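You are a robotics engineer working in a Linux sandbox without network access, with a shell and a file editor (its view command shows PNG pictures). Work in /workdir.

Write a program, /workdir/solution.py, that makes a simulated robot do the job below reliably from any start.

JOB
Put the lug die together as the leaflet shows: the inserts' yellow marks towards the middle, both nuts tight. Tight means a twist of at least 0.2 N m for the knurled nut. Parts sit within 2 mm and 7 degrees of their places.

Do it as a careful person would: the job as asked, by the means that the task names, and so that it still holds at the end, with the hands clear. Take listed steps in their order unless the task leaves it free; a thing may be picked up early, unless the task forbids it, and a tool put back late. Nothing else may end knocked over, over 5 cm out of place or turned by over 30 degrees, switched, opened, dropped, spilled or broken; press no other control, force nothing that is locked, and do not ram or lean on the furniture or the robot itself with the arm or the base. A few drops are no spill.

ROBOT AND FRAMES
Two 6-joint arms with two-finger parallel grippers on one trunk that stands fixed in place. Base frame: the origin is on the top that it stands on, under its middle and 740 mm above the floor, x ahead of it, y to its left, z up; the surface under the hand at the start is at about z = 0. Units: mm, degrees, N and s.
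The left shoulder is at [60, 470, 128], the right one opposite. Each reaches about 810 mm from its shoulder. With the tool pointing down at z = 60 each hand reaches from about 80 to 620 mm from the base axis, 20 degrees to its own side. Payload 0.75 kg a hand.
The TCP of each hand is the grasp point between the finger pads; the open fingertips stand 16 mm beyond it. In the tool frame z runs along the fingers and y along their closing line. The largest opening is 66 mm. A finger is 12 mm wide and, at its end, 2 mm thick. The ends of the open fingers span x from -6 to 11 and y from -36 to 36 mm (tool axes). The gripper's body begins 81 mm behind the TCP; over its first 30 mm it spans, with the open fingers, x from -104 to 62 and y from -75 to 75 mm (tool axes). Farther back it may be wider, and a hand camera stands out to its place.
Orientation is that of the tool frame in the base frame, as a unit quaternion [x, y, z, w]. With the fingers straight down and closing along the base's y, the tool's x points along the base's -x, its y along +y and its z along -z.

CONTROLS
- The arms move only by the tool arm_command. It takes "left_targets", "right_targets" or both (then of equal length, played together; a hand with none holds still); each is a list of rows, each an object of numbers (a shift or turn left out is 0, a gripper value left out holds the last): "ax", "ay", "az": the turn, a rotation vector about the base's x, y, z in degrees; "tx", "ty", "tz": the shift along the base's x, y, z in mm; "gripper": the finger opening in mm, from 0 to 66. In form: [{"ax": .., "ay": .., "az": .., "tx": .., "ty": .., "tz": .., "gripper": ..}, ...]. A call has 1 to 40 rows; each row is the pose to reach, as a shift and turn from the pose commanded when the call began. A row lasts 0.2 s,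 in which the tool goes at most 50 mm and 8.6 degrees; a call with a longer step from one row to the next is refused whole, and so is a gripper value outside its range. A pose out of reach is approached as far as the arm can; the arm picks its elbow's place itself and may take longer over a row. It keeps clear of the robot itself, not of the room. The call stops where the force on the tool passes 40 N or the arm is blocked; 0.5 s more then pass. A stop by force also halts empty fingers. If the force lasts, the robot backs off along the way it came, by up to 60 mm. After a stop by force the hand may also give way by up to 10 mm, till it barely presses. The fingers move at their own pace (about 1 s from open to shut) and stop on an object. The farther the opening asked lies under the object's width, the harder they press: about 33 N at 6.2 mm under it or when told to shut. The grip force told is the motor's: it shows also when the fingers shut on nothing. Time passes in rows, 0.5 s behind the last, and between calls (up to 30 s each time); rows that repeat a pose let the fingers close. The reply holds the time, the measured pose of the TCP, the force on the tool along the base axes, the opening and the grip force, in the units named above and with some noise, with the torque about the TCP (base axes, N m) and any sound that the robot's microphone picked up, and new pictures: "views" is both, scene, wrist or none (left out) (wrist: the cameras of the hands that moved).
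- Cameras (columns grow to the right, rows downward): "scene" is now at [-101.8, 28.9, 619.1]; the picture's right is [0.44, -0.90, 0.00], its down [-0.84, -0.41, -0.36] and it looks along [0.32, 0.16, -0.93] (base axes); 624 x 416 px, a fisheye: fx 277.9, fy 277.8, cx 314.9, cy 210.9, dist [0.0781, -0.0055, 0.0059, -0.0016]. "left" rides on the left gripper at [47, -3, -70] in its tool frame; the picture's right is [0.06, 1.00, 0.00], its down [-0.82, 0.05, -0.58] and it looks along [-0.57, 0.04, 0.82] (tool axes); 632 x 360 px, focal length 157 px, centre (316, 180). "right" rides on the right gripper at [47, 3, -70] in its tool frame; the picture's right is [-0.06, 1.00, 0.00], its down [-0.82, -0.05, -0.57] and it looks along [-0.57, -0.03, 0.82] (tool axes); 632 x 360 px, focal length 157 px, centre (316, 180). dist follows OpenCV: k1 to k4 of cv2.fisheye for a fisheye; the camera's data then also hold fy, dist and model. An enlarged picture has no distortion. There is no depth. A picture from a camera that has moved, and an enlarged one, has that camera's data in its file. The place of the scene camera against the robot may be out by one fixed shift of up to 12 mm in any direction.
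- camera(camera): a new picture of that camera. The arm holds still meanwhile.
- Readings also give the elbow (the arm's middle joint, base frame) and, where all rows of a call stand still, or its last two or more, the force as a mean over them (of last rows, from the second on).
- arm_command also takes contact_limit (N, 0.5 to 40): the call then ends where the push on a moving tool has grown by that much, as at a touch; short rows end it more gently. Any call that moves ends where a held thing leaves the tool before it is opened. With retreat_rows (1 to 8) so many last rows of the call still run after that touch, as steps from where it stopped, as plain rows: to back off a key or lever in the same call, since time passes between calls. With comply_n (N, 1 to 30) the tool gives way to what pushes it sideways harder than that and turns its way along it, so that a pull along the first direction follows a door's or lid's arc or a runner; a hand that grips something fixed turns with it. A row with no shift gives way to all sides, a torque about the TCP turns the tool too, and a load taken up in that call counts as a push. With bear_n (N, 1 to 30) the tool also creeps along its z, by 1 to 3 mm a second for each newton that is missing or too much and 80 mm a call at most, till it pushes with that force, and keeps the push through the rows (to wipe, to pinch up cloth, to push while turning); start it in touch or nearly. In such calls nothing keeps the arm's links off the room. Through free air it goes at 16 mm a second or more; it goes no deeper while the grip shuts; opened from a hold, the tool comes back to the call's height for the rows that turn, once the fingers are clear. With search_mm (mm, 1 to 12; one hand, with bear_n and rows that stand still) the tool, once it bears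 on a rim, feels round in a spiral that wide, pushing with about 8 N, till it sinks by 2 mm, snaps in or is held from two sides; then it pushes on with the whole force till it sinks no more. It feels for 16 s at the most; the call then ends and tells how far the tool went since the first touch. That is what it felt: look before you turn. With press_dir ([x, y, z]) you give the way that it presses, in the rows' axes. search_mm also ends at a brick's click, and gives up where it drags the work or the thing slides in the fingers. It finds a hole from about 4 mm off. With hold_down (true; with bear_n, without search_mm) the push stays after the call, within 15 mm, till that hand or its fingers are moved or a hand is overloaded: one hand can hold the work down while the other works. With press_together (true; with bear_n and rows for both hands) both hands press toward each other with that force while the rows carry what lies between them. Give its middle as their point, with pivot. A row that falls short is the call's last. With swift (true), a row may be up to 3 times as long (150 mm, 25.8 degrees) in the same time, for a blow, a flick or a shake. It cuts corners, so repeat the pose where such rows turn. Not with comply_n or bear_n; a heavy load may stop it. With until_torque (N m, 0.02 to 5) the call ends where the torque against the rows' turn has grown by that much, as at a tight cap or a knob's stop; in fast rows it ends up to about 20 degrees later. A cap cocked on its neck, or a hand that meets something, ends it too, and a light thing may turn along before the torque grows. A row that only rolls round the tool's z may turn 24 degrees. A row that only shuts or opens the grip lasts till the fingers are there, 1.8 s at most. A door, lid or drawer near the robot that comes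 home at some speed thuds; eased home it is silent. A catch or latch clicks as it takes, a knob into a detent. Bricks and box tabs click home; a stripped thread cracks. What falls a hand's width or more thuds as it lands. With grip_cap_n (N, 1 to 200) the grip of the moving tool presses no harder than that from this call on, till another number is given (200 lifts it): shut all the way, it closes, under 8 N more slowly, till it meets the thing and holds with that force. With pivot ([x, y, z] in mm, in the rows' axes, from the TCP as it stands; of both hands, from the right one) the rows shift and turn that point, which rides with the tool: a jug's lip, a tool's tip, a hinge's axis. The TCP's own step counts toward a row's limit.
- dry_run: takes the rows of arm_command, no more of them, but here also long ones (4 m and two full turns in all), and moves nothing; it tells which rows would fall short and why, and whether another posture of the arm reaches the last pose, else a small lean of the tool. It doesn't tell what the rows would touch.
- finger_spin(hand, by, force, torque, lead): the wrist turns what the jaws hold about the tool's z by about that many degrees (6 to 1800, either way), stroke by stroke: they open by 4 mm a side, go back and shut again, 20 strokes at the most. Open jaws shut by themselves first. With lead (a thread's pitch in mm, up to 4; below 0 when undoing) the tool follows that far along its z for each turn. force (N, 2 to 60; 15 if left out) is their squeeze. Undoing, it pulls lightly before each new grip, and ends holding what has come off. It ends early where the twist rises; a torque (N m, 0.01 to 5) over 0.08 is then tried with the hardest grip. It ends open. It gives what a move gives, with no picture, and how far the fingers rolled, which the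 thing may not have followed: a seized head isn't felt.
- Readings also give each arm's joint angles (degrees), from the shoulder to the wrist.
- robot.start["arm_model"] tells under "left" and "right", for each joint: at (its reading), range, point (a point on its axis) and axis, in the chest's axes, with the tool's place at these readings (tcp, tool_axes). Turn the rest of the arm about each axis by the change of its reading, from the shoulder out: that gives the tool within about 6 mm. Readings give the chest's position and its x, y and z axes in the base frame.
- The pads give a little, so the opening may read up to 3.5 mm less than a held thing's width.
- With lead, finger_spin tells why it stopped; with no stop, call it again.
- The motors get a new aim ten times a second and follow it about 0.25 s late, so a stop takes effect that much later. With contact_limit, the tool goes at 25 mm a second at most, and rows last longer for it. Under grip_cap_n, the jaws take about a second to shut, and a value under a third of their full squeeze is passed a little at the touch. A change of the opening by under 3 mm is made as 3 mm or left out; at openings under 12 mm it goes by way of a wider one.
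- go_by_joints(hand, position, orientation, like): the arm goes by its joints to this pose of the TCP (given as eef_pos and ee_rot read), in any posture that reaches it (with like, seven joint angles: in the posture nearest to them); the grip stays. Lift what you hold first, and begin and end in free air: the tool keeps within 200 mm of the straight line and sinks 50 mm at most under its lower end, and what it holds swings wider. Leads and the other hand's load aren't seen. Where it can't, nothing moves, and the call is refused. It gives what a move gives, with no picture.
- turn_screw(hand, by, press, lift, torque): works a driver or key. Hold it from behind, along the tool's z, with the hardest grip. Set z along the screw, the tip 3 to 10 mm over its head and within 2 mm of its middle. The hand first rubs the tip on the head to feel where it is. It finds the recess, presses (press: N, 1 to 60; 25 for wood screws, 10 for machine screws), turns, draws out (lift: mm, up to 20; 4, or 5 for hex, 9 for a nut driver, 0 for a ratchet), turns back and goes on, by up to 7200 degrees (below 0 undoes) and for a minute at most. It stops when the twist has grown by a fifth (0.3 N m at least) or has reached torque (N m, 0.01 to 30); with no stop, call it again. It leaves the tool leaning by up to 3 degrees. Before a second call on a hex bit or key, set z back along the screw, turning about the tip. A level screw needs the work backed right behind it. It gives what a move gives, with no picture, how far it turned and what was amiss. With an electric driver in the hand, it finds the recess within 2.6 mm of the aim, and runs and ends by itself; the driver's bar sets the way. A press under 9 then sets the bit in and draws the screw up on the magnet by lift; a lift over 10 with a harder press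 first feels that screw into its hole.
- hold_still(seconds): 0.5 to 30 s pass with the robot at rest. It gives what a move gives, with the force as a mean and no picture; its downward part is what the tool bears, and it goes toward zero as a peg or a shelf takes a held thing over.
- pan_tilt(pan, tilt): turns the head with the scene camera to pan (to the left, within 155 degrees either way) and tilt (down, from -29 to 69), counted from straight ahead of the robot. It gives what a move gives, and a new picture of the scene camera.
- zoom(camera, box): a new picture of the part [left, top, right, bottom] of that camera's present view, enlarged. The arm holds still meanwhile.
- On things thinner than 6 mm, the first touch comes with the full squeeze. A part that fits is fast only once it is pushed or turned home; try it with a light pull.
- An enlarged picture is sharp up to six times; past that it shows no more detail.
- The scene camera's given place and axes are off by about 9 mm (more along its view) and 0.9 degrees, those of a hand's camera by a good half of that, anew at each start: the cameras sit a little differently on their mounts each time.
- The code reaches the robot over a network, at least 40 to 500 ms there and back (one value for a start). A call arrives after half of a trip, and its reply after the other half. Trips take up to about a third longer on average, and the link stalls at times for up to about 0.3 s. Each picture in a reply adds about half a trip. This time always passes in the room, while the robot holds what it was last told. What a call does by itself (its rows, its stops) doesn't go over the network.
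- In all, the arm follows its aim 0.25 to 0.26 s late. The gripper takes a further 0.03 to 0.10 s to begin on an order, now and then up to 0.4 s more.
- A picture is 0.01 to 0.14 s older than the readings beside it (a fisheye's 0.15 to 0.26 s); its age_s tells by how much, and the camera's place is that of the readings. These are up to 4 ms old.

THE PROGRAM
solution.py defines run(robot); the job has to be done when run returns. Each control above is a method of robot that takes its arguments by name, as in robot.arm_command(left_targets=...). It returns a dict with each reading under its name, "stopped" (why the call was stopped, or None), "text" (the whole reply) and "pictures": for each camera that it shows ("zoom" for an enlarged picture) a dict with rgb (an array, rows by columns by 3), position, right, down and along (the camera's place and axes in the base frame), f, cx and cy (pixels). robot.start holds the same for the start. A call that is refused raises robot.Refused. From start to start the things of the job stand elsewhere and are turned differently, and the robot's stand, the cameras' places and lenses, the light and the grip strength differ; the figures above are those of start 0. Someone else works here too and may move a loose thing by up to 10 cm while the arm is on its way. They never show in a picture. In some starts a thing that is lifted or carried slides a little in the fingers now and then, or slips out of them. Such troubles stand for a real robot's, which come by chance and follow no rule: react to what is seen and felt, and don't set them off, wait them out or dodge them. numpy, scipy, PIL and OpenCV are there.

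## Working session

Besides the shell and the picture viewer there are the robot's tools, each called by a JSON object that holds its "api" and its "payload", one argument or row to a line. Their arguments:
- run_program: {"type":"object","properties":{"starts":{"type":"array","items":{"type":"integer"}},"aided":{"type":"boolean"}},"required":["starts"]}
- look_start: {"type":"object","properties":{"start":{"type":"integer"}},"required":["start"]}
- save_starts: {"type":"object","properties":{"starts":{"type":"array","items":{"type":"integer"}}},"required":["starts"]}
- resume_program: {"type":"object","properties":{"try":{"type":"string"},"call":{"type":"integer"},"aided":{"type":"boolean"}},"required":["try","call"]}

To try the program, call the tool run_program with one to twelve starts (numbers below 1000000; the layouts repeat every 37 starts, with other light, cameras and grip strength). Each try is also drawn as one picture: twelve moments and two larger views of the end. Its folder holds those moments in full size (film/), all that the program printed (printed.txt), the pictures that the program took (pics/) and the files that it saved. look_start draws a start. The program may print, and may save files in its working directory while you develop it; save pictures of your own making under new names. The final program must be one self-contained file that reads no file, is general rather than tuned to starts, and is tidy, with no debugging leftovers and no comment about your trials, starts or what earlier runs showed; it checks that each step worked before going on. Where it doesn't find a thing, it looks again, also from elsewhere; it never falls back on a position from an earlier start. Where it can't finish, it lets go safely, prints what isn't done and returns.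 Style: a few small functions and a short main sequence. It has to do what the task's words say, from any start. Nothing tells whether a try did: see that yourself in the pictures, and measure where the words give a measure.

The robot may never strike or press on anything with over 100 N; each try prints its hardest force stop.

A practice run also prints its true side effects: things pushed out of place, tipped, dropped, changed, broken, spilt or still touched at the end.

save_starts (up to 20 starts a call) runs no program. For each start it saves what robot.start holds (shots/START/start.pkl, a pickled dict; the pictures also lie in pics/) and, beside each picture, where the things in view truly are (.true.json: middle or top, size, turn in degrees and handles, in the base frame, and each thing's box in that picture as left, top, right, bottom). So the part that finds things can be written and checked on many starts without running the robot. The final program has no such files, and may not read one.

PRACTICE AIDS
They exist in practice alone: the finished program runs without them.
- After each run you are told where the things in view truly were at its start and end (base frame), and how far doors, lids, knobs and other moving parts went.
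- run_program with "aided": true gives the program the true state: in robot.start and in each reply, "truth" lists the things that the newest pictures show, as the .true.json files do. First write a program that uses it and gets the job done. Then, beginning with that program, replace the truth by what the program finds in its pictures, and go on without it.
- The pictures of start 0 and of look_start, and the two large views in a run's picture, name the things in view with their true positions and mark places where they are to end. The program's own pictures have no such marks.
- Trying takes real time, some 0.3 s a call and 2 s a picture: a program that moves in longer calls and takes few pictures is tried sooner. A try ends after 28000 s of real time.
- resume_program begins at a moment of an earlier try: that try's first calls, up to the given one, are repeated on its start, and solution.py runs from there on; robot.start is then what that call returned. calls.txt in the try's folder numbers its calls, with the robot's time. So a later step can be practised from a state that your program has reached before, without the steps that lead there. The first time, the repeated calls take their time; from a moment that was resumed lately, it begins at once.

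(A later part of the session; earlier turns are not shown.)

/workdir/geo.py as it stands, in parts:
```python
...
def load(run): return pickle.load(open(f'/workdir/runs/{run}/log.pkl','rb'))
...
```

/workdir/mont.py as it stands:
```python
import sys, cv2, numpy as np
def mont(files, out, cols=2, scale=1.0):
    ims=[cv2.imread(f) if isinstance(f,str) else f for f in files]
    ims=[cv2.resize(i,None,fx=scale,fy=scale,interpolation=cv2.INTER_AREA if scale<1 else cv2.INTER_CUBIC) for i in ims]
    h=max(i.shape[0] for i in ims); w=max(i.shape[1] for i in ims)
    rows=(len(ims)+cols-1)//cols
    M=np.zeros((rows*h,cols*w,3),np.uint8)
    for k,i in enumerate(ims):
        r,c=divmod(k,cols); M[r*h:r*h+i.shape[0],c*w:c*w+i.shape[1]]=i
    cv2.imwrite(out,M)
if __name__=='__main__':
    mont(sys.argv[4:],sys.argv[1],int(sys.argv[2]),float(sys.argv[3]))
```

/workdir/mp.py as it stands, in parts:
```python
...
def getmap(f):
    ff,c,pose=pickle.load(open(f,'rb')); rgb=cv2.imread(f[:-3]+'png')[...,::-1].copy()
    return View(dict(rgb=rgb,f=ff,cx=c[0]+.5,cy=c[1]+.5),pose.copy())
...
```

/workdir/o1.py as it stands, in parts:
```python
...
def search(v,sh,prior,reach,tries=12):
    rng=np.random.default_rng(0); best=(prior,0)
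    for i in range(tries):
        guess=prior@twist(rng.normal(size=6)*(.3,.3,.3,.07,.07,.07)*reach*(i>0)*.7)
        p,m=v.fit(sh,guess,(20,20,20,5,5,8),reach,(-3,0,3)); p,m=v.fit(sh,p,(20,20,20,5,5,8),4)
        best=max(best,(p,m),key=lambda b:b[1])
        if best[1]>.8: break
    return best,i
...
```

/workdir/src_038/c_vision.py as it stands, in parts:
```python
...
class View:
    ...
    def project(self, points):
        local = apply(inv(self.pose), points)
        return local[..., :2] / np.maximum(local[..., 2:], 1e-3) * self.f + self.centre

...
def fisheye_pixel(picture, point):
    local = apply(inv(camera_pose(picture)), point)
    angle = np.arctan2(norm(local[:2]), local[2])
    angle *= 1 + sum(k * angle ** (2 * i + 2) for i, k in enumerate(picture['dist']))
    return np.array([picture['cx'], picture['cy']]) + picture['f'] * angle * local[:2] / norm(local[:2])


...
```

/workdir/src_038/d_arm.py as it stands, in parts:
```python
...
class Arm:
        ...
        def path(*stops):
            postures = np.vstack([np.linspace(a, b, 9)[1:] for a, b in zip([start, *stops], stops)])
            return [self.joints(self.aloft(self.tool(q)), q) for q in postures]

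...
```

```bash
cd /workdir; sed -n 300,560p src/e_job.py; cat src/z_dev.py
```

```text
            guide = seat.guide.part
            guide.place = level(self.locate_guest(view, pose, guide, (.4, .4, .05, .05, .05, .5))[0], guide.place[2, 3])
            place = guide.place @ inv(seat.guide.place) @ place
        return pose @ place @ turn

    def put_in(self, arm, seat, turn):
        """Tries with a fresh aim each time; a part that jams on its studs is set level there instead."""
        part, jammed = arm.load[0], False
        seat.part = part
        for offset in (0, 0), (0, 0), (1, 0), (-1, 0), (0, .8), (0, -.8), (1.8, 0), (-1.8, 0):
            if jammed:
                self.check_hold(arm)
                goal = target @ inv(arm.load[1])
                arm.move(raised(goal, arm.miss(goal)[2] + 4))
            else:
                target = self.aim_at(arm, seat, turn) @ at(*offset)
                goal = target @ inv(arm.load[1])
                approach(arm, goal, seat)
            part.host, part.place = self.base, seat.place
            height = work_in(arm, goal, seat)
            if height < seat.home:
                self.base.guests.append(part)
                return let_go(arm)
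            jammed = height < seat.gates[0] - 8
            if not jammed:
                arm.move(raised(goal, seat.gates[0] + 14))
        raise Trouble(f'the {seat.name} does not go in')

    def shows_seated(self, arm, seat):
        pose, view = self.locate(arm, self.base, apply(self.base.pose, seat.place[:3, 3]))
        place, met = self.locate_guest(view, pose, seat.part, (1, 1, 1, 1, 1, 2))
        off = between(seat.place, place)
        return met > .47 and norm(off[:3]) < 2.6 and norm(off[3:5]) < 6

    def is_seated(self, seat):
        """Looks whether the part is in its seat: from where the hand is, and in doubt from elsewhere."""
        if self.out and self.shows_seated(self.out[0], seat):
            return True
        point = apply(self.base.pose, seat.place[:3, 3])
        arm, poses = max(((arm, self.vantages(arm, point, 85)) for arm in self.arms), key=lambda pair: len(pair[1]))
        self.park(arm)
        for pose in poses[::len(poses) // 4 + 1]:
            arm.travel(pose, self.fixtures, gripper=66)
            if self.shows_seated(arm, seat):
                return True
        return False

    def put_down(self, arm, onward=None):
        """Sets the held part on the mat, where it can be picked up again."""
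        part, held = arm.load
        for spot in self.free_spots(part, onward):
            cost, pose = self.best_turn(arm, part, spot, inv(held), self.obstacles(spot), arm.mass)
            if cost < AWKWARD:
                goal = pose @ inv(held)
                arm.travel(raised(goal, part.kind.hover), self.fixtures)
                arm.sink(goal, -9, (2,))
                part.host, part.place = None, level(arm.tool() @ held)
                self.things.append(part)
                return let_go(arm)
        raise Trouble(f'there is no place to set the {part.name} down')

    def fetch(self, name, pose):
        """Picks up the part that is easiest to bring to pose, if need be by way of the mat."""
        parts = sorted(self.named(name), key=lambda part: norm(part.pose[:3, 3] - pose[:3, 3]))
        if not parts:
            raise Trouble(f'no {name} is in sight')
        best, part = min(((self.plan(part, pose), part) for part in parts[:2]), key=lambda pair: pair[0][0])
        hard = best[0] >= (np.inf if part.host else 2 * AWKWARD)
        for spot in islice(self.free_spots(part, pose), 60 * hard):
            detour = self.plan(part, spot, crosswise=True)
            if detour[1]:
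                best = detour if detour[0] + 5 < best[0] else best
                break
        _, arm, *how = best
        if not arm:
            raise Trouble(f'the {name} is out of reach')
        self.pick(arm, part, *how)

    def bring(self, seat):
        pose = self.base.pose @ raised(seat.place, seat.drop)
        for _ in range(4):
            if not self.laden:
                self.fetch(seat.name, pose)
            for arm in self.laden:
                self.park(arm)
                part, held = arm.load
                cost, target = self.best_turn(arm, part, pose, inv(held), self.obstacles(pose), arm.mass)
                if cost < AWKWARD + 10 and part.kind.span(held) == part.kind.width:
                    return self.put_in(arm, seat, inv(pose) @ target)
                self.put_down(arm, pose)
        raise Trouble(f'the {seat.name} cannot be brought to the die')

    def fill(self, seat):
        if seat.part not in self.base.guests:
            self.bring(seat)
        if not self.is_seated(seat):
            self.base.guests.remove(seat.part)
            raise Trouble(f'the {seat.name} has not stayed in its place')

    # ------------------------------------------------------------ tightening

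    def free_arc(self, arm, nut, grip):
        """The longest run of the last joint's angles at which the open hand round the nut touches nothing."""
        if norm(arm.stretch(raised(grip, 50))) > 600 or arm.elbow_room(arm.joints(raised(grip, 50))) < 0:
            return []
        q, points, hand = arm.joints(grip), self.obstacles(grip, nut), arm.body(nut.kind.opening())
        arcs = groupby(range(-160 * arm.sign, 161 * arm.sign, 10 * arm.sign),
                       lambda angle: hand.distance(apply(inv(arm.tool(np.r_[q[:5], angle])), points)) > 4)
        return max((list(arc)[::-1] for free, arc in arcs if free), key=len, default=[])

    def tighten(self, seat):
        """Takes the arm that has most room to the nut, runs it down, and looks that it is down."""
        nut, over = seat.part, at(*seat.place[:2, 3], NUT_SEATED + 13.5) @ DOWN @ at(z=-TIP)
        arcs = {arm: self.free_arc(arm, nut, self.base.pose @ over) for arm in self.arms}
        arm = max(arcs, key=lambda arm: min(len(arcs[arm]), 25) * 20 - norm(arm.stretch(nut.pose @ DOWN)))
        if len(arcs[arm]) < 5:
            raise Trouble('there is no room to turn the nut')
        first, *_, last = arcs[arm]
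        self.park(arm)
        arm.travel(raised(rolled(arm, self.base.pose @ over, first), 46), self.fixtures, gripper=nut.kind.opening())
        grip = rolled(arm, self.locate(arm, self.base, nut.pose[:3, 3])[0] @ over, first)
        arm.move(raised(grip, 36))
        run_down(arm, nut, grip, first, last)
        arm.lift(46)
        nut.place = seat.place = level(seat.place, NUT_SEATED)
        if not self.is_seated(seat):
            raise Trouble('the nut is not down on its washer')

    # ------------------------------------------------------------ troubles

    def recover(self):
        """Lifts the hands clear, notes what has slipped out of them, and maps the table anew."""
        for arm in self.out:
            if arm.load:
                arm.grip(0)
                part, held = arm.load
                if not arm.grips(part, held):
                    arm.load = None
                    if part.host:
                        part.host.guests.append(part)  # it may have dropped into the holes that it was over
            if not arm.load:
                arm.grip(min(66, arm.gap + 10))
            arm.lift(40)
        self.survey()

    def attempt(self, step, *details):
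        for tries_left in (4, 3, 2, 1, 0):
            try:
                if tries_left < 4:
                    self.recover()
                return step(*details)
            except Exception:
                if not tries_left:
                    raise

    def leave(self):
        """Sets down what is still held and takes the hands clear."""
        for arm in self.laden:
            self.put_down(arm)
        self.park()


def approach(arm, goal, seat):
    """Brings the load over its seat, if need be from the side, so that it pushes a loose neighbour away."""
    way = (goal @ arm.load[1])[:2, 0]
    start = at(*way * -seat.aside) @ goal
    arm.move(raised(start, max(seat.gates[0] + 12, arm.miss(goal)[2])))
    if seat.aside:
        arm.sink(start, seat.gates[0] - 3, seat.gates)
        arm.slide(goal, way, seat.gates[0] - 2)


def work_in(arm, goal, seat):
    """Lowers the load into its seat, rubbing it about where it is held up; gives the height that is left."""
    for radius in (*seat.rubs, 0):
        height = arm.sink(goal, seat.drop or -6, seat.gates)
        if height < seat.home or not radius:
            return height
        arm.rub(radius)


def let_go(arm):
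    """Opens the fingers and lifts them clear."""
    (part, held), arm.load = arm.load, None
    arm.grip(part.kind.opening(held))
    arm.lift(part.kind.hover)


def rolled(arm, pose, angle):
    """The pose turned about its z so that the last joint stands at this angle."""
    return arm.tool(np.r_[arm.joints(pose)[:5], angle])


def centre(arm, goal, within):
    for _ in range(3):
        if norm(arm.miss(goal)) > within:
            arm.move(goal)


def take_nut(arm, nut, grip):
    centre(arm, grip, 1.2)
    arm.grip(0)
    if not arm.grips(nut):
        raise Trouble('the nut was not gripped')


def wring(arm, nut, grip):
    """Twists the nut on in short steps, from three grips spread over a tooth of its knurl; gives the top torque."""
    torques = []
    for _ in range(3):
        take_nut(arm, nut, rolled(arm, grip, arm.q[5]) @ at(-2))
        for _ in range(3):
            arm.roll(arm.q[5] - 4.5 * arm.sign)
            torques.append(arm.torque)
        arm.grip(nut.kind.opening())
    return max(torques)


def run_down(arm, nut, seated_grip, first, last):
    """Strokes from the wrist angle first to last, until the nut bears and then takes the full twist."""
    friction, grip = [.05], raised(seated_grip, nut.place[2, 3] - NUT_SEATED)
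    arm.sink(grip)
    for _ in range(3500 // abs(last - first) + 6):
        take_nut(arm, nut, grip)
        arm.nudge((0, 0, -4))
        bears = arm.roll(last, 9, until_torque=.12)
        friction += [] if bears else [arm.torque]
        nut.place = level(nut.place, max(NUT_SEATED, nut.place[2, 3] - PITCH * abs(arm.q[5] - first) / 360))
        grip = raised(seated_grip, nut.place[2, 3] - NUT_SEATED)
        arm.nudge((0, 0, 4))
        arm.grip(nut.kind.opening())
        centre(arm, rolled(arm, grip, arm.q[5]), 3.5)
        arm.roll(first)
        if bears:
            if wring(arm, nut, grip) > TIGHT + np.median(friction):
                return
            arm.roll(first)
    raise Trouble('the nut does not get tight')


def run(robot):
    cell, seats = Cell(robot), leaflet_steps()
    steps = [('find the parts', cell.survey),
             *[(f'calibrate the {arm.side} arm', cell.calibrate, arm) for arm in cell.arms],
             *[(f'put in the {seat.name}', cell.fill, seat) for seat in seats],
             *[('tighten the nut', cell.tighten, seat) for seat in seats[-2:]]]
    try:
        while steps:
            cell.attempt(*steps[0][1:])
            steps.pop(0)
    except Exception as trouble:
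        print(f'Stopped: {trouble}. Not done:', '; '.join(step[0] for step in steps))
    try:
        cell.attempt(cell.leave)
    except Exception as trouble:
        print(f'The hands are not clear: {trouble}')


# ================================================================ development hooks
import os, pickle, sys, time, traceback, json
np.set_printoptions(precision=2, suppress=True, linewidth=200)
class Overtime(BaseException): pass
T0 = time.time()
class Rec:
    def __init__(s, robot):
        s.r, s.start, s.Refused, s.n, s.log, s.last, s.real = robot, robot.start, robot.Refused, 0, [], {}, 0
    def __getattr__(s, name):
        f = getattr(s.r, name)
        def g(**k):
            if s.n > 2100 or time.time() - T0 > 5400: raise Overtime
            t = time.time(); o = f(**k); s.n += 1; s.real += time.time() - t; s.last.update(o)
            if 'sound' in o.get('text', '') or o.get('stopped') and 'search_mm' not in k:
                P('  !!', name, o.get('stopped'), [l for l in o['text'].split('\n') if 'sound' in l])
            if 'truth' in o and o.get('pictures'): s.truth = o['truth']
            if s.n % 50 == 0: pickle.dump(s.log, open('log.pkl', 'wb'))
            s.log.append((s.n, name, k, {a: b for a, b in o.items() if a not in ('pictures', 'text')}))
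            return o
        return g
R = None; NF = [0]; TAG = ['']
def P(*a):
    with open('dev.txt', 'a') as f: print(f'[{R.n}]', *a, file=f)
def draw(view, items):
    im = view.rgb[..., ::-1].copy()
    for k, (shape, T) in enumerate(items):
        for p in view.visible(shape, T)[1]: cv2.circle(im, tuple(np.round(p * 8).astype(int).tolist()), 4, [(255, 0, 255), (0, 255, 0)][k], -1, cv2.LINE_AA, 3)
    return im
_fit = View.fit; HOLD = []
def fit(s, shape, prior, sigma, reach=0, yaws=(0,)):
    pose, met = _fit(s, shape, prior, sigma, reach, yaws)
    if s.rgb.shape[0] < 400:
        who = sys._getframe(1).f_code.co_name
        if who == 'check_hold':
            HOLD.append((met, s, shape, prior, sigma, pose)); return pose, met
        NF[0] += 1; name = f'fits/{R.n:04d}_{NF[0]:03d}_{who}'
        os.makedirs('fits', exist_ok=True); cv2.imwrite(name + '.jpg', draw(s, [(shape, pose)]))
        if who != 'find': P(f'  fit {NF[0]} {who} met {met:.2f} n {len(s.visible(shape, pose)[0])} f {s.f:.0f}', untwist(inv(prior) @ pose))
        pickle.dump((R.n, s.f, s.centre, s.pose, [(b.__dict__, p) for b, p in s.blockers], shape.__dict__, prior, sigma, reach, yaws, pose, met), open(name + '.pkl', 'wb'))
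        cv2.imwrite(f'fits/{R.n:04d}.png', s.rgb[..., ::-1])
    return pose, met
View.fit = fit
def wrap(owner, name, after=None, before=None):
    f = getattr(owner, name) if owner else globals()[name]
    def g(*a, **k):
        n = R.n
        if before: before(*a, **k)
        o = f(*a, **k)
        if after: after(o, R.n - n, *a, **k)
        return o
    setattr(owner, name, g) if owner else globals().__setitem__(name, g)
def miss(arm, goal): return np.r_[arm.miss(goal), between(goal, arm.tool())[3:]]
GOAL = [None]; TRAIL = []
def sink_before(arm, goal, *a): GOAL[0] = goal; TRAIL.clear()
def sink_after(o, n, arm, goal, floor=0, gates=(0,)):
    gate = gates[0]
    near = [m for m in TRAIL if abs(m[2] - gate) < 2.2]
    P(f'  sink {o:.2f} in {n}', miss(arm, goal), 'F', R.last[arm.side + '_wrist_force'], 'gate', ' '.join('%.1f@%.1f' % (norm(m[:2]), m[2] - gate) for m in near) if arm.load else '')
wrap(Arm, 'sink', sink_after, sink_before)
wrap(Arm, 'nudge', lambda o, n, arm, *a: GOAL[0] is not None and TRAIL.append(arm.miss(GOAL[0])))
wrap(Arm, 'heave', lambda o, n, arm: P('  heave', arm.q), lambda arm: P('  heave from', arm.q, arm.strain(arm.q, arm.mass)))
wrap(Arm, 'rub', lambda o, n, arm, r: P(f'  rub {r}', miss(arm, GOAL[0]), 'F', R.last[arm.side + '_wrist_force']))
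wrap(Cell, 'put_down', None, lambda *a: P('PUTDOWN'))
wrap(Arm, 'grip', lambda o, n, arm, gap: P('  grip', gap, '->', arm.gap))
wrap(Arm, 'learn', lambda o, n, arm, s, p: len(s) > 7 and P('  learn', arm.error, 'rms %.2f' % arm.misfit(arm.error, s, p)[:-15].std()))
wrap(Cell, 'pick', None, lambda c, arm, part, grasp, source: P('PICK', arm.side, part.name, untwist(source)[[0, 1, 5]], 'lean %.0f' % np.degrees(np.arcsin(grasp[0, 2])), 'q', arm.joints(source @ grasp).round(), 'st %.0f' % norm(arm.stretch(source @ grasp))))
wrap(Cell, 'put_in', None, lambda c, arm, seat, turn: P('PUT', seat.name, seat.place[:3, 3], 'turn %.0f' % untwist(turn)[5]))
wrap(Cell, 'survey', lambda o, n, c: P('SURVEY', len(c.things), [(t.name[:3], *untwist(t.pose)[[0, 1, 5]].round().astype(int).tolist()) for t in c.things]))
def held_note(o, n, cell, arm):
    met, s, shape, prior, sigma, pose = HOLD[0]; got = arm.tool() @ arm.load[1]
    best = max(HOLD, key=lambda h: h[0]); chosen = min(HOLD, key=lambda h: norm(h[5] - got)); NF[0] += 1; name = f'fits/{R.n:04d}_{NF[0]:03d}_hold'
    P(f'  hold {NF[0]} met {met:.2f} best {best[0]:.2f}', 'SLID' if chosen is not HOLD[0] else '', untwist(inv(prior) @ got), 'gap', arm.gap)
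    cv2.imwrite(name + '.jpg', draw(s, [(shape, got)])); cv2.imwrite(f'fits/{R.n:04d}.png', s.rgb[..., ::-1])
    pickle.dump((R.n, s.f, s.centre, s.pose, [(b.__dict__, p) for b, p in s.blockers], shape.__dict__, prior, sigma, 0, (0,), got, met), open(name + '.pkl', 'wb'))
    HOLD.clear()
wrap(Cell, 'check_hold', held_note)
wrap(Arm, 'roll', lambda o, n, arm, *a, **k: P('  roll %.0f T %.2f' % (arm.q[5], arm.torque), apply(arm.tool(), (0, 0, TIP))))
wrap(Arm, 'slide', lambda o, n, arm, goal, way, floor: P(f'  slide in {n}', miss(arm, goal), 'along %.1f' % (arm.miss(goal)[:2] @ way), 'F', R.last[arm.side + '_wrist_force']))
wrap(None, 'wring', lambda o, n, arm, *a: P('  WRING %.2f in %d' % (o, n)))
wrap(Cell, 'shows_seated', lambda o, *a: o or P('NOT SEATED'), lambda *a: P('CHECK'))
wrap(Cell, 'recover', None, lambda *a: P('RECOVER'))
def noisy(name):
    f = getattr(Cell, name)
    def g(*a):
        try: return f(*a)
        except Exception as e: P('TROUBLE', name, type(e).__name__, str(e)[:200], '' if isinstance(e, Trouble) else traceback.format_exc()[-600:]); raise
    setattr(Cell, name, g)
for name in ('fill', 'tighten', 'calibrate', 'recover', 'survey'): noisy(name)
_pt = photograph_table
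def photograph_table(robot, pan):
    view = _pt(robot, pan); cv2.imwrite(f'map{R.n:04d}.png', view.rgb[..., ::-1]); pickle.dump((view.f, view.centre, view.pose), open(f'map{R.n:04d}.pkl', 'wb')); return view
def save(cell, seats, k):
    start = {a: b for a, b in cell.robot.start.items()}
    robot = cell.robot; cell.robot = None
    for a in cell.arms: a.robot = None
    import io
    class Pk(pickle.Pickler):
        def persistent_id(s, o):
            if isinstance(o, Kind): return ('kind', next(n for n in KINDS if KINDS[n] is o))
            if isinstance(o, type) and o.__name__ in ('Cell', 'Arm', 'Thing', 'Seat', 'Shape'): return ('cls', o.__name__)
    with open(f'state{k:02d}.pkl', 'wb') as f: Pk(f).dump((cell, seats, k, robot.start, R.n))
    cell.robot = robot
    for a in cell.arms: a.robot = robot
def restore(path):
    class Up(pickle.Unpickler):
        def persistent_load(s, p): return KINDS[p[1]] if p[0] == 'kind' else globals()[p[1]]
    cell, seats, k, R.start, R.n = Up(open(path, 'rb')).load()
    cell.robot = R; cell.__dict__.setdefault('setbacks', [])
    for a in cell.arms: a.robot = R
    for a in cell.arms: a.keep_out = apply(level(frame(a.pivots[0])), KEEP_OUT.points())
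    old, seats = seats, leaflet_steps()
    for seat, was in zip(seats, old): seat.part, seat.place = was.part, was.place
    return cell, seats, k
def run(robot):
    global R
    R = Rec(robot); t0 = time.time()
    try:
        if 'experiment' in globals(): experiment(R); pickle.dump(R.log, open('log.pkl', 'wb')); return
        if RESUME: cell, seats, first = restore(RESUME)
        else:
            cell, seats, first = Cell(R), leaflet_steps(), 0
            cell.attempt(cell.survey)
            for arm in cell.arms if LAST else (): cell.attempt(cell.calibrate, arm)
        steps = [(cell.fill, seat) for seat in seats] + [(cell.tighten, seat) for seat in seats[-2:]]
        for k in range(first, min(LAST, len(steps))):
            save(cell, seats, k); P(f'===== STEP {k} {steps[k][1].name} real {time.time() - t0:.0f} robot {R.real:.0f} sim {R.last.get("time_s")}')
            cell.attempt(*steps[k])
        save(cell, seats, LAST); P('end of steps'); cell.park()
    except Overtime: P('OVERTIME'); print('overtime')
    except Exception:
        P(traceback.format_exc()[-700:]); print(traceback.format_exc()[-200:])
        with suppress(Exception): cell.attempt(cell.leave)
    pickle.dump(R.log, open('log.pkl', 'wb'))
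```

```bash
cd /workdir; cat mp.py; cat off.py; ls runs | tail -30; ls shots 2>/dev/null | head -40
```

```text
from off import *
from tr import things as tth
NAMES={'spacer rail':'rail','cavity insert':'insert','knurled nut':'nut','return spring':'spring'}
def getmap(f):
    ff,c,pose=pickle.load(open(f,'rb')); rgb=cv2.imread(f[:-3]+'png')[...,::-1].copy()
    return View(dict(rgb=rgb,f=ff,cx=c[0]+.5,cy=c[1]+.5),pose.copy())
def first_maps():
    out={}
    for run in sorted(glob.glob('runs/0[234]*_start*')):
        m=sorted(glob.glob(run+'/map00[01]*.pkl'))
        if m: out[run.split('start')[1]]=m[0]
    return out
WANT={name:k.count for name,k in KINDS.items() if k.face}
if __name__=='__main__':
    M=first_maps(); print(len(M))
    rows=[]
    for s,f in M.items():
        v=getmap(f); w=warmth_of(v); leaf,th=read_table(v,WANT); row={}
        for t in th:
            l,b,z=t.kind.face; g=np.array([(x,y,z) for x in np.linspace(-.4,.4,9)*l for y in np.linspace(-.4,.4,7)*b])
            p=v.project(apply(t.pose,g)).astype(int); row.setdefault(t.name,[]).append(np.median(w[p[:,1],p[:,0]]))
        logs=np.log(v.rgb[::8,::8].astype('f4')+8); 
        print(s,len(th),'mat %.2f'%np.median(logs[...,0]-logs[...,2]),np.median(v.rgb[::8,::8].reshape(-1,3),0),' '.join(k[:3]+' '+'/'.join('%.2f'%x for x in r) for k,r in row.items()),flush=True)
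import sys,time,pickle,glob,os
for f in sorted(glob.glob('/workdir/src/[a-e]_*.py')): exec(open(f).read())
from mont import mont
np.set_printoptions(precision=2,suppress=True,linewidth=200)
def mk(d):
    s=Shape(); s.__dict__.update(d); return s
def getfit(f):
    n,ff,c,pose,bl,sh,prior,sigma,reach,yaws,out,met=pickle.load(open(f,'rb'))
    v=View(dict(rgb=cv2.imread(os.path.dirname(f)+f'/{n:04d}.png')[...,::-1].copy(),f=ff,cx=c[0]+.5,cy=c[1]+.5),pose,[(mk(b),p) for b,p in bl])
    return v,mk(sh),prior,sigma,reach,yaws,out,met,n
def draw(view, items, scale=1):
    im = cv2.resize(view.rgb[..., ::-1].copy(),None,fx=scale,fy=scale,interpolation=cv2.INTER_CUBIC)
    for k, (shape, T) in enumerate(items):
        for p in view.visible(shape, T)[1]: cv2.circle(im, tuple(np.round(((p+.5)*scale-.5) * 8).astype(int).tolist()), 4, [(255, 0, 255), (0, 255, 0)][k%2], -1, cv2.LINE_AA, 3)
    return im
class FakeRobot:
    def __init__(s,start): s.start=start
def start_of(run):
    return pickle.load(open(f'/workdir/shots/{int(run.split("start")[1])}/start.pkl','rb'))
def load_state(path):
    class Up(pickle.Unpickler):
        def persistent_load(s, p): return KINDS[p[1]] if p[0] == 'kind' else globals()[p[1]]
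    cell, seats, k, start, n = Up(open(path, 'rb')).load(); cell.robot = FakeRobot(start)
    if 'fixtures' in cell.__dict__:
        f=cell.__dict__.pop('fixtures'); a=sum(len(s.points()) for s in ROBOT[1:])+len(POLE.points())+4*30; b=len(LEAFLET.points()); w=len(WALL.points())
        cell.standing=[s.points() for s in ROBOT]+[f[-2*w-b:-2*w],f[-2*w:-w],f[-w:]]
    cell.__dict__.setdefault('setbacks', [])
    for a in cell.arms: a.robot = cell.robot; a.keep_out = apply(level(frame(a.pivots[0])), KEEP_OUT.points())
    return cell, seats, k, n
def trace(run, a, b, side, point=(PAD,0,TIP)):
    cell=load_state(sorted(glob.glob(f'runs/{run}/state*.pkl'))[-1])[0]; arm=cell.arms[side=='right']; T0=None
    for n,name,k,o in pickle.load(open(f'runs/{run}/log.pkl','rb')):
        if a<=n<=b and side+'_eef_pos' in o:
            arm.read(o); T=arm.tool(); T0=T if T0 is None else T0
            rows=k.get(side+'_targets',[{}]); last=np.array([rows[-1].get(x,0) for x in ('tx','ty','tz')])
            print(n,'%.1f'%o['time_s'],len(rows),last,'p',apply(T,point),'rot',between(T0,T)[3:],'F',o[side+'_wrist_force'],o[side+'_finger_gap'])
033_start81
033_start82
033_start84
034_start0
035_start0
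036_start53
037_start50
037_start51
037_start52
037_start53
037_start55
037_start74
037_start75
037_start76
037_start79
037_start87
037_start91
037_start93
039_start114
039_start117
039_start120
039_start20
039_start21
039_start22
039_start23
039_start24
039_start53
039_start87
039_start91
039_start93
0
1
10
11
12
13
14
15
16
17
18
19
2
3
4
5
6
7
8
9
91
93
```

```bash
cd /workdir; ls runs/039_start117 | head -40; grep -n "SURVEY\|TROUBLE" runs/039_start117/dev.txt | cut -c1-400; python3 - <<'E'
from mp import *
f=sorted(glob.glob('runs/039_start117/map*.pkl'))[0]
v=getmap(f); p=v.project((460,-118,0)).astype(int)
im=v.rgb[...,::-1]
crop=im[p[1]-120:p[1]+80,p[0]-150:p[0]+150]
cv2.imwrite('t.png',np.vstack([cv2.resize(im,(900,702)),cv2.resize(crop,(900,600),interpolation=cv2.INTER_CUBIC)]))
E
```

```text
calls.txt
dev.txt
film
film.png
fits
log.pkl
map0019.pkl
map0019.png
map0032.pkl
map0032.png
map0045.pkl
map0045.png
map0567.pkl
map0567.png
map0580.pkl
map0580.png
map0593.pkl
map0593.png
map0841.pkl
map0841.png
map0854.pkl
map0854.png
map0867.pkl
map0867.png
map0880.pkl
map0880.png
map0893.pkl
map0893.png
map0906.pkl
map0906.png
map0919.pkl
map0919.png
map0932.pkl
map0932.png
map0945.pkl
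map0945.png
pics
printed.txt
solution.py
state00.pkl
1:[45] SURVEY 14 [('die', 231, -33, 73), ('pin', 242, -258, -106), ('hol', 431, -9, 97), ('eje', 339, 172, 102), ('was', 336, -242, 92), ('ins', 401, 328, 60), ('ins', 431, 151, 44), ('rai', 194, 199, 153), ('rai', 236, 387, 132), ('run', 240, 274, 123), ('nut', 332, -352, 0), ('nut', 349, -59, 0), ('spr', 150, -165, 0), ('spr', 316, -396, 0)]
139:[549] TROUBLE fill Trouble the holder plate is not where it was 
142:[593] SURVEY 9 [('die', 233, -33, 72), ('pin', 240, -262, -109), ('hol', 416, 36, 97), ('was', 336, -242, 92), ('ins', 401, 329, 61), ('ins', 431, 151, 44), ('run', 240, 274, 123), ('nut', 332, -352, 0), ('nut', 349, -59, 0)]
215:[823] TROUBLE fill Trouble no sprue cone is in sight 
218:[854] SURVEY 6 [('die', 230, -32, 73), ('pin', 238, -263, -109), ('was', 335, -243, 92), ('nut', 331, -352, 0), ('nut', 348, -60, 0), ('spr', -59, 465, 0)]
219:[854] TROUBLE fill Trouble the sprue cone is out of reach 
221:[880] SURVEY 6 [('die', 230, -32, 73), ('pin', 238, -263, -109), ('was', 335, -242, 92), ('nut', 331, -352, 0), ('nut', 348, -60, 0), ('spr', -59, 465, 0)]
222:[880] TROUBLE fill Trouble the sprue cone is out of reach 
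224:[919] SURVEY 5 [('die', 233, -32, 73), ('pin', 240, -262, -109), ('was', 336, -242, 92), ('nut', 332, -352, 0), ('nut', 349, -59, 0)]
225:[919] TROUBLE fill Trouble no sprue cone is in sight 
227:[945] SURVEY 6 [('die', 230, -32, 73), ('pin', 238, -263, -109), ('was', 335, -243, 92), ('nut', 331, -352, 0), ('nut', 348, -60, 0), ('spr', -58, 465, 0)]
228:[945] TROUBLE fill Trouble the sprue cone is out of reach 
```

View /workdir/t.png

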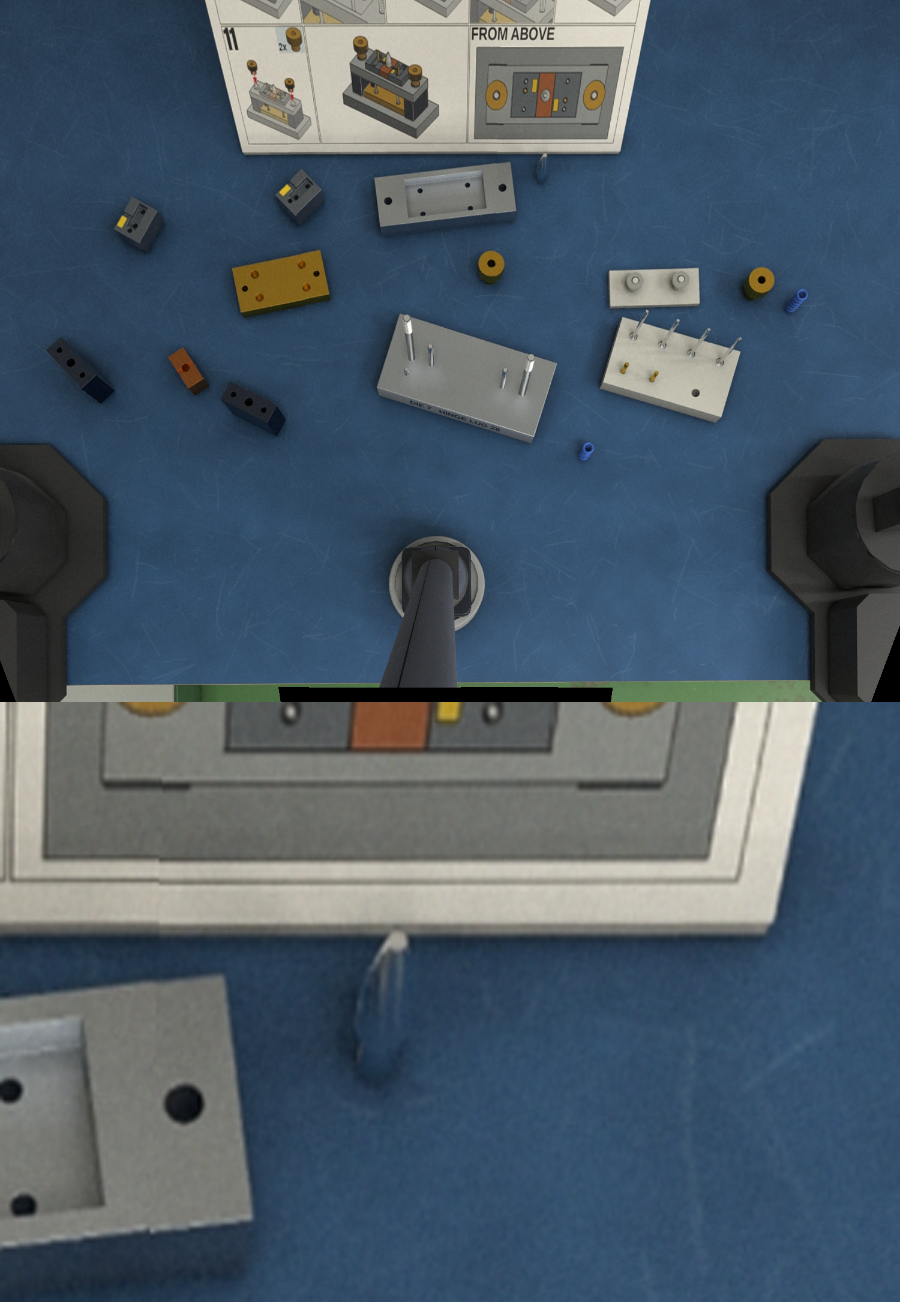

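```bash
cd /workdir; ls runs/039_start20/pics | head -5; python3 - <<'E'
from off import *
import json
fs=['runs/039_start20/pics/000_scene.png','runs/039_start21/pics/000_scene.png','runs/039_start22/pics/000_scene.png','runs/039_start117/pics/000_scene.png']
fs=[sorted(glob.glob(os.path.dirname(f)+'/*scene*.png'))[0] for f in fs]
print(fs)
ims=[]
for f in fs:
    im=cv2.imread(f); j=json.load(open(f[:-3]+'json')); 
    if f==fs[0]: print(j)
    im=cv2.resize(im,None,fx=1.4,fy=1.4)
    for y in (572,620,670):
        for x in range(-100,700,20):
            u,v=fisheye_pixel(j,(x,y,0))*1.4; cv2.circle(im,(int(u),int(v)),1,(0,0,255),-1)
    ims.append(im)
cv2.imwrite('t.png',np.vstack([np.hstack(ims[:2]),np.hstack(ims[2:])]))
E
```

```text
000_left.json
000_left.png
000_right.json
000_right.png
000_scene.json
['runs/039_start20/pics/000_scene.png', 'runs/039_start21/pics/000_scene.png', 'runs/039_start22/pics/000_scene.png', 'runs/039_start117/pics/000_scene.png']
{'position': [-67.9, 16.7, 646.0], 'right': [0.1779, -0.984, 0.0], 'down': [-0.7479, -0.1352, -0.6499], 'along': [0.6395, 0.1156, -0.76], 'f': 277.9, 'cx': 314.9, 'cy': 210.9, 'fy': 277.8, 'dist': [0.0781, -0.0055, 0.0059, -0.0016], 'model': 'fisheye', 'age_s': 0.201}
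```

View /workdir/t.png

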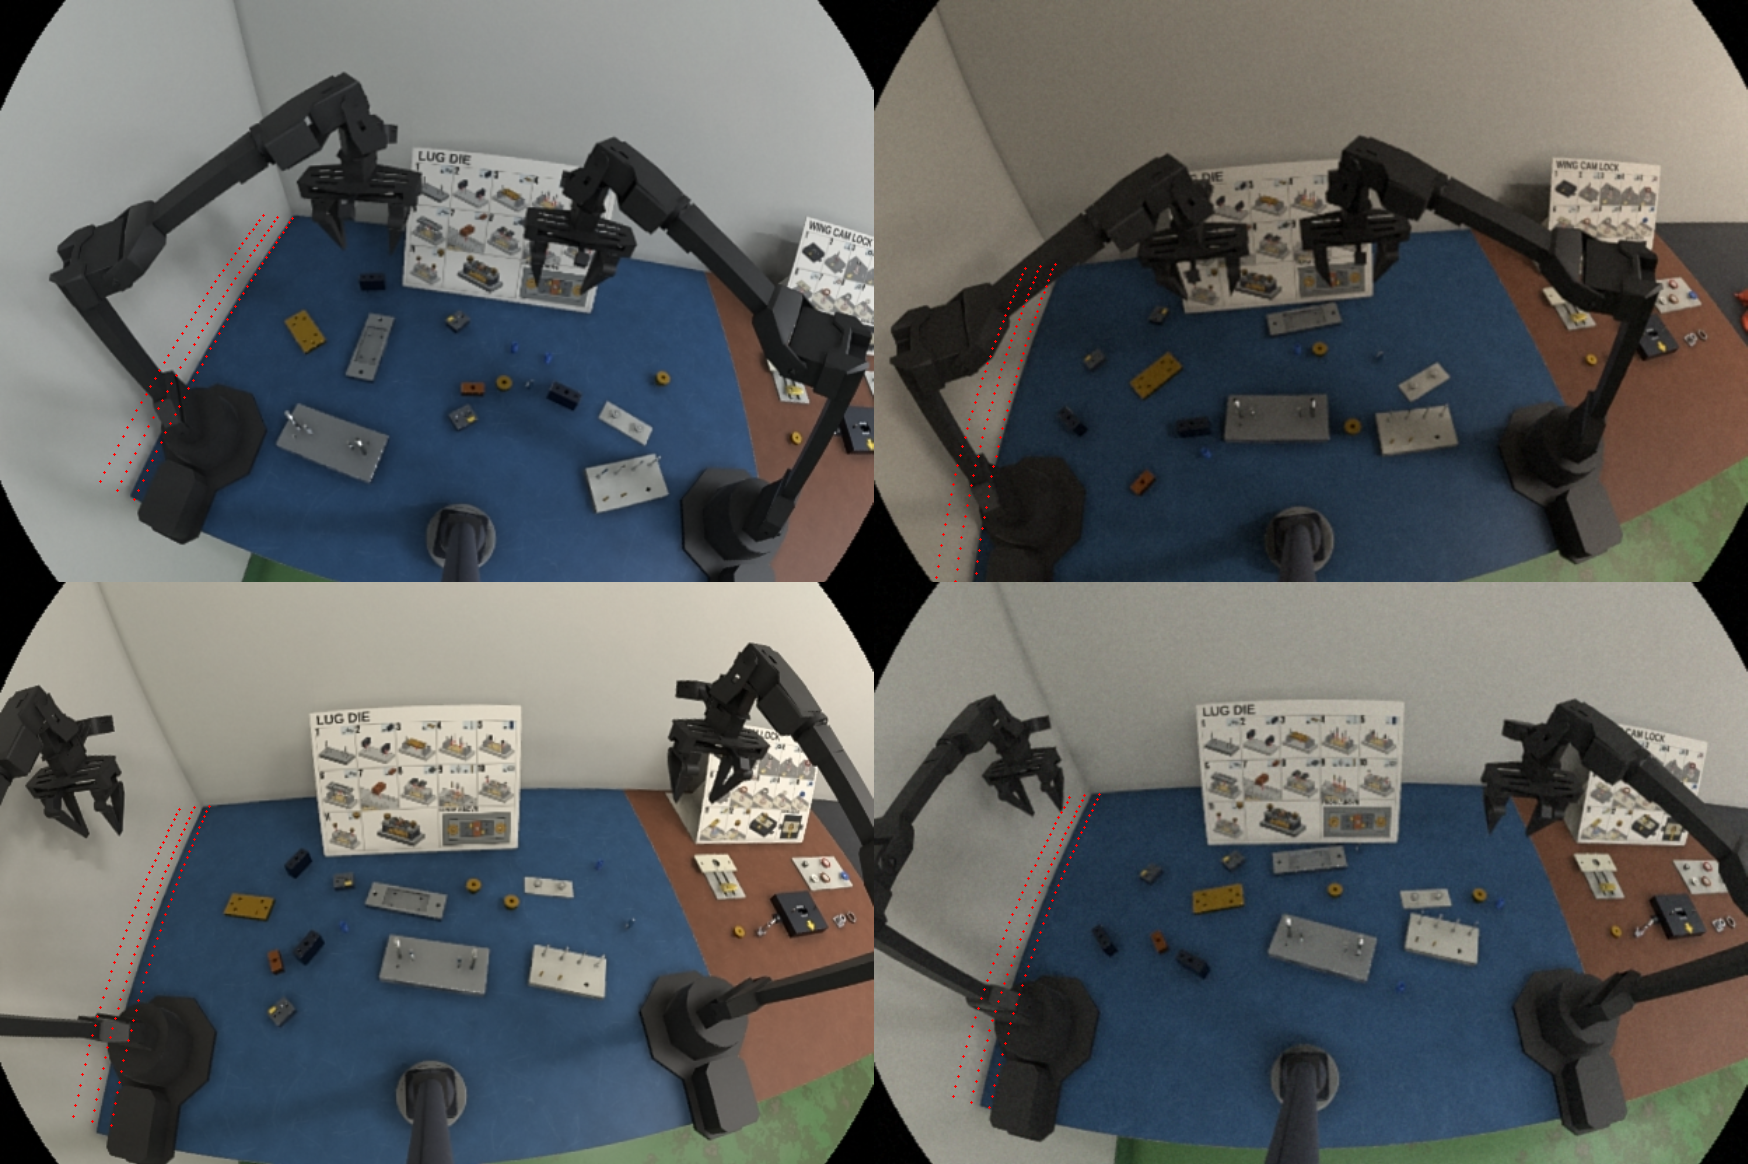

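```bash
cd /workdir; python3 - <<'E'
import glob,re,json
seen={}
for f in sorted(glob.glob('runs/*/dev.txt')):
    s=int(f.split('start')[1].split('/')[0])
    for l in open(f):
        m=re.search(r"SURVEY 1[45] \[\('die', (-?\d+), (-?\d+), (-?\d+)\), \('pin', (-?\d+), (-?\d+), (-?\d+)\).*\('was', (-?\d+), (-?\d+)",l)
        if m: seen[s%37]=(s,)+m.groups(); break
for s in range(25):
    if s in seen: print(s,seen[s])
    elif s<20:
        j=json.load(open(sorted(glob.glob(f'shots/{s}/pics/*scene.true.json'))[0])); j=j if isinstance(j,list) else j.get('things',j)
        print(s,[ (t['name'],t.get('middle')) for t in j if 'base' in t['name'] or 'stand' in t['name']])
E
grep -n "STEP\|PICK\|TROUBLE\|PUTDOWN" runs/039_start20/dev.txt | cut -c1-170 | tail -60
```

```text
0 (74, '222', '-64', '106', '236', '-257', '-92', '360', '-305')
1 (75, '284', '29', '92', '117', '-161', '-58', '234', '-284')
2 (76, '229', '-41', '90', '226', '-232', '-100', '324', '-216')
3 (114, '135', '40', '94', '145', '-258', '-95', '237', '-208')
4 (41, '220', '13', '99', '161', '-286', '-73', '293', '-264')
5 (79, '188', '-13', '87', '113', '-234', '-61', '248', '-266')
6 (117, '231', '-33', '73', '242', '-258', '-106', '336', '-242')
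7 (81, '208', '-52', '2', '246', '-240', '-83', '368', '-195')
8 (82, '116', '-28', '97', '82', '-259', '-91', '216', '-195')
9 (120, '214', '1', '97', '231', '-293', '-121', '350', '-274')
10 (84, '290', '-20', '89', '250', '-218', '-102', '368', '-272')
11 (48, '243', '36', '83', '260', '-265', '-89', '368', '-269')
12 (49, '224', '0', '72', '106', '-195', '-109', '349', '-246')
13 (87, '232', '-29', '100', '137', '-251', '-76', '333', '-272')
14 (51, '257', '4', '91', '202', '-230', '-101', '357', '-218')
15 (52, '206', '-17', '101', '115', '-283', '-97', '261', '-315')
16 (53, '256', '-4', '88', '119', '-181', '-105', '348', '-291')
17 (91, '224', '35', '89', '82', '-270', '-93', '277', '-276')
18 (55, '218', '13', '99', '242', '-297', '-86', '348', '-221')
19 (93, '8', '-161', '88', '206', '-261', '-85', '314', '-226')
20 (20, '114', '239', '83', '122', '-266', '-74', '236', '-272')
22 (22, '222', '-18', '78', '191', '-252', '-108', '381', '-260')
23 (23, '237', '-2', '105', '208', '-281', '-75', '352', '-281')
24 (24, '267', '-15', '90', '244', '-220', '-95', '357', '-307')
4:[101] ===== STEP 0 rail real 182 robot 135 sim 191.7
5:[101] PICK left rail [ 477.15  269.19 -167.75] lean -30 q [  36.   18.  113.  -41.   35. -102.] st 384
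17:[161] ===== STEP 1 rail real 263 robot 215 sim 268.5
18:[161] PICK right rail [ 269.41 -149.65  -20.07] lean 0 q [ 58.  18. 107.  -5.  57.  78.] st 405
22:[181] PUTDOWN
25:[201] PICK left rail [85.03  0.39 -0.09] lean 0 q [87. 30. 86. -1. 64. 87.] st 482
28:[209] TROUBLE fill Trouble the rail is not where it was 
32:[227] PICK left rail [130.8  -21.77   1.19] lean 0 q [82. 34. 78. -1. 67. 83.] st 508
44:[286] ===== STEP 2 ejector plate real 435 robot 382 sim 427.7
45:[286] PICK left ejector plate [328.23 376.49  49.63] lean 0 q [ 19.   1. 134.  -1.  45.  68.] st 292
57:[337] ===== STEP 3 ejector pin real 489 robot 436 sim 490.7
58:[337] PICK left ejector pin [ 127.65 -212.71  105.92] lean -30 q [  87.   55.   41.   -9.   54. -165.] st 585
72:[378] ===== STEP 4 ejector pin real 551 robot 495 sim 557.0
73:[378] PICK right ejector pin [ 136.3  -242.81   76.08] lean 0 q [ 72.  -7. 137.  -5.  52.  -4.] st 276
78:[400] PUTDOWN
81:[421] PICK left ejector pin [ 85.11   0.23 -15.13] lean -15 q [81. 33. 79. 13. 73. 61.] st 503
94:[460] ===== STEP 5 ejector pin real 656 robot 595 sim 683.0
95:[460] PICK right ejector pin [ 145.58 -273.11   76.37] lean 0 q [ 67. -12. 142.  -5.  52.  -9.] st 254
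100:[479] PUTDOWN
103:[503] PICK left ejector pin [ 85.32   0.49 -14.75] lean -15 q [81. 33. 79. 13. 73. 61.] st 502
116:[544] ===== STEP 6 ejector pin real 753 robot 686 sim 808.7
117:[544] PICK right ejector pin [ 154.36 -306.1    61.12] lean 0 q [ 60. -16. 146.  -5.  53.  -0.] st 232
122:[566] PUTDOWN
125:[587] PICK left ejector pin [ 85.33  -0.48 -14.9 ] lean -15 q [81. 33. 79. 13. 73. 61.] st 503
138:[624] ===== STEP 7 spring real 848 robot 776 sim 929.5
139:[624] PICK left spring [363.52 -51.44  90.  ] lean -30 q [ 54.  39.  76.  24.  42. 128.] st 512
151:[657] ===== STEP 8 spring real 892 robot 817 sim 976.0
152:[657] PICK left spring [ 350.63 -118.64  105.  ] lean -30 q [ 62.  47.  61.   8.  43. 161.] st 551
164:[696] ===== STEP 9 holder plate real 938 robot 861 sim 1028.5
165:[696] PICK left holder plate [318.63 225.94  -1.43] lean -15 q [ 38.  20. 108.   9.  64.  31.] st 404
177:[743] ===== STEP 10 runner block real 1019 robot 941 sim 1085.1
178:[743] PICK left runner block [ 261.96   17.64 -171.76] lean -15 q [ 73.  33.  84. -18.  62. -92.] st 490
190:[776] ===== STEP 11 insert real 1071 robot 992 sim 1128.3
191:[776] PICK left insert [ 203.37   26.36 -139.84] lean 15 q [66. 27. 94. 16. 55. 96.] st 454
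205:[828] ===== STEP 12 insert real 1189 robot 1109 sim 1190.6
206:[828] PICK left insert [409.37  67.66  53.22] lean -15 q [43. 40. 71. 15. 68. 90.] st 526
220:[875] ===== STEP 13 sprue cone real 1312 robot 1231 sim 1250.0
221:[875] PICK left sprue cone [285.56 -86.54 -90.  ] lean 30 q [ 64.  38.  78.  19.  38. -39.] st 507
234:[909] ===== STEP 14 core pin real 1373 robot 1291 sim 1296.5
235:[909] PICK left core pin [  89.12 -222.76  104.94] lean -30 q [  90.   59.   35.  -11.   56. -162.] st 593
239:[918] TROUBLE fill Trouble the fingers do not get round the core pin 
243:[938] PICK left core pin [  89.09 -223.36  103.61] lean -30 q [  90.   59.   35.  -10.   56. -164.] st 593
247:[951] TROUBLE fill Trouble the fingers do not get round the core pin 
251:[971] PICK left core pin [  89.08 -223.36  103.62] lean -30 q [  90.   59.   35.  -10.   56. -164.] st 593
265:[1011] ===== STEP 15 core pin real 1514 robot 1421 sim 1442.9
266:[1011] PICK right core pin [  96.44 -253.95   73.54] lean 0 q [ 80.  -9. 142.  -5.  50.   7.] st 252
271:[1029] PUTDOWN
274:[1046] PICK left core pin [84.78  0.39 -0.09] lean -30 q [75. 35. 82. 29. 73. 62.] st 493
287:[1086] ===== STEP 16 washer real 1624 robot 1522 sim 1564.8
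288:[1086] PICK right washer [ 247.13 -250.28   47.47] lean 0 q [ 51.   4. 128.  -5.  50.   4.] st 316
293:[1106] PUTDOWN
296:[1116] PICK left washer [84.95  2.35 14.85] lean -30 q [74. 32. 92. 34. 60. 70.] st 460
299:[1129] TROUBLE fill Trouble the fingers do not get round the washer 
303:[1147] PICK right washer [ 223.06 -296.58   47.4 ] lean 0 q [ 48.  -4. 138.  -5.  48.   1.] st 269
308:[1160] PUTDOWN
311:[1170] PICK left washer [85.17  1.18 14.83] lean -30 q [74. 32. 92. 33. 60. 70.] st 462
314:[1184] TROUBLE fill Trouble the fingers do not get round the washer 
318:[1202] TROUBLE fill Trouble no washer is in sight 
321:[1215] TROUBLE fill Trouble no washer is in sight 
324:[1228] TROUBLE fill Trouble no washer is in sight 
```

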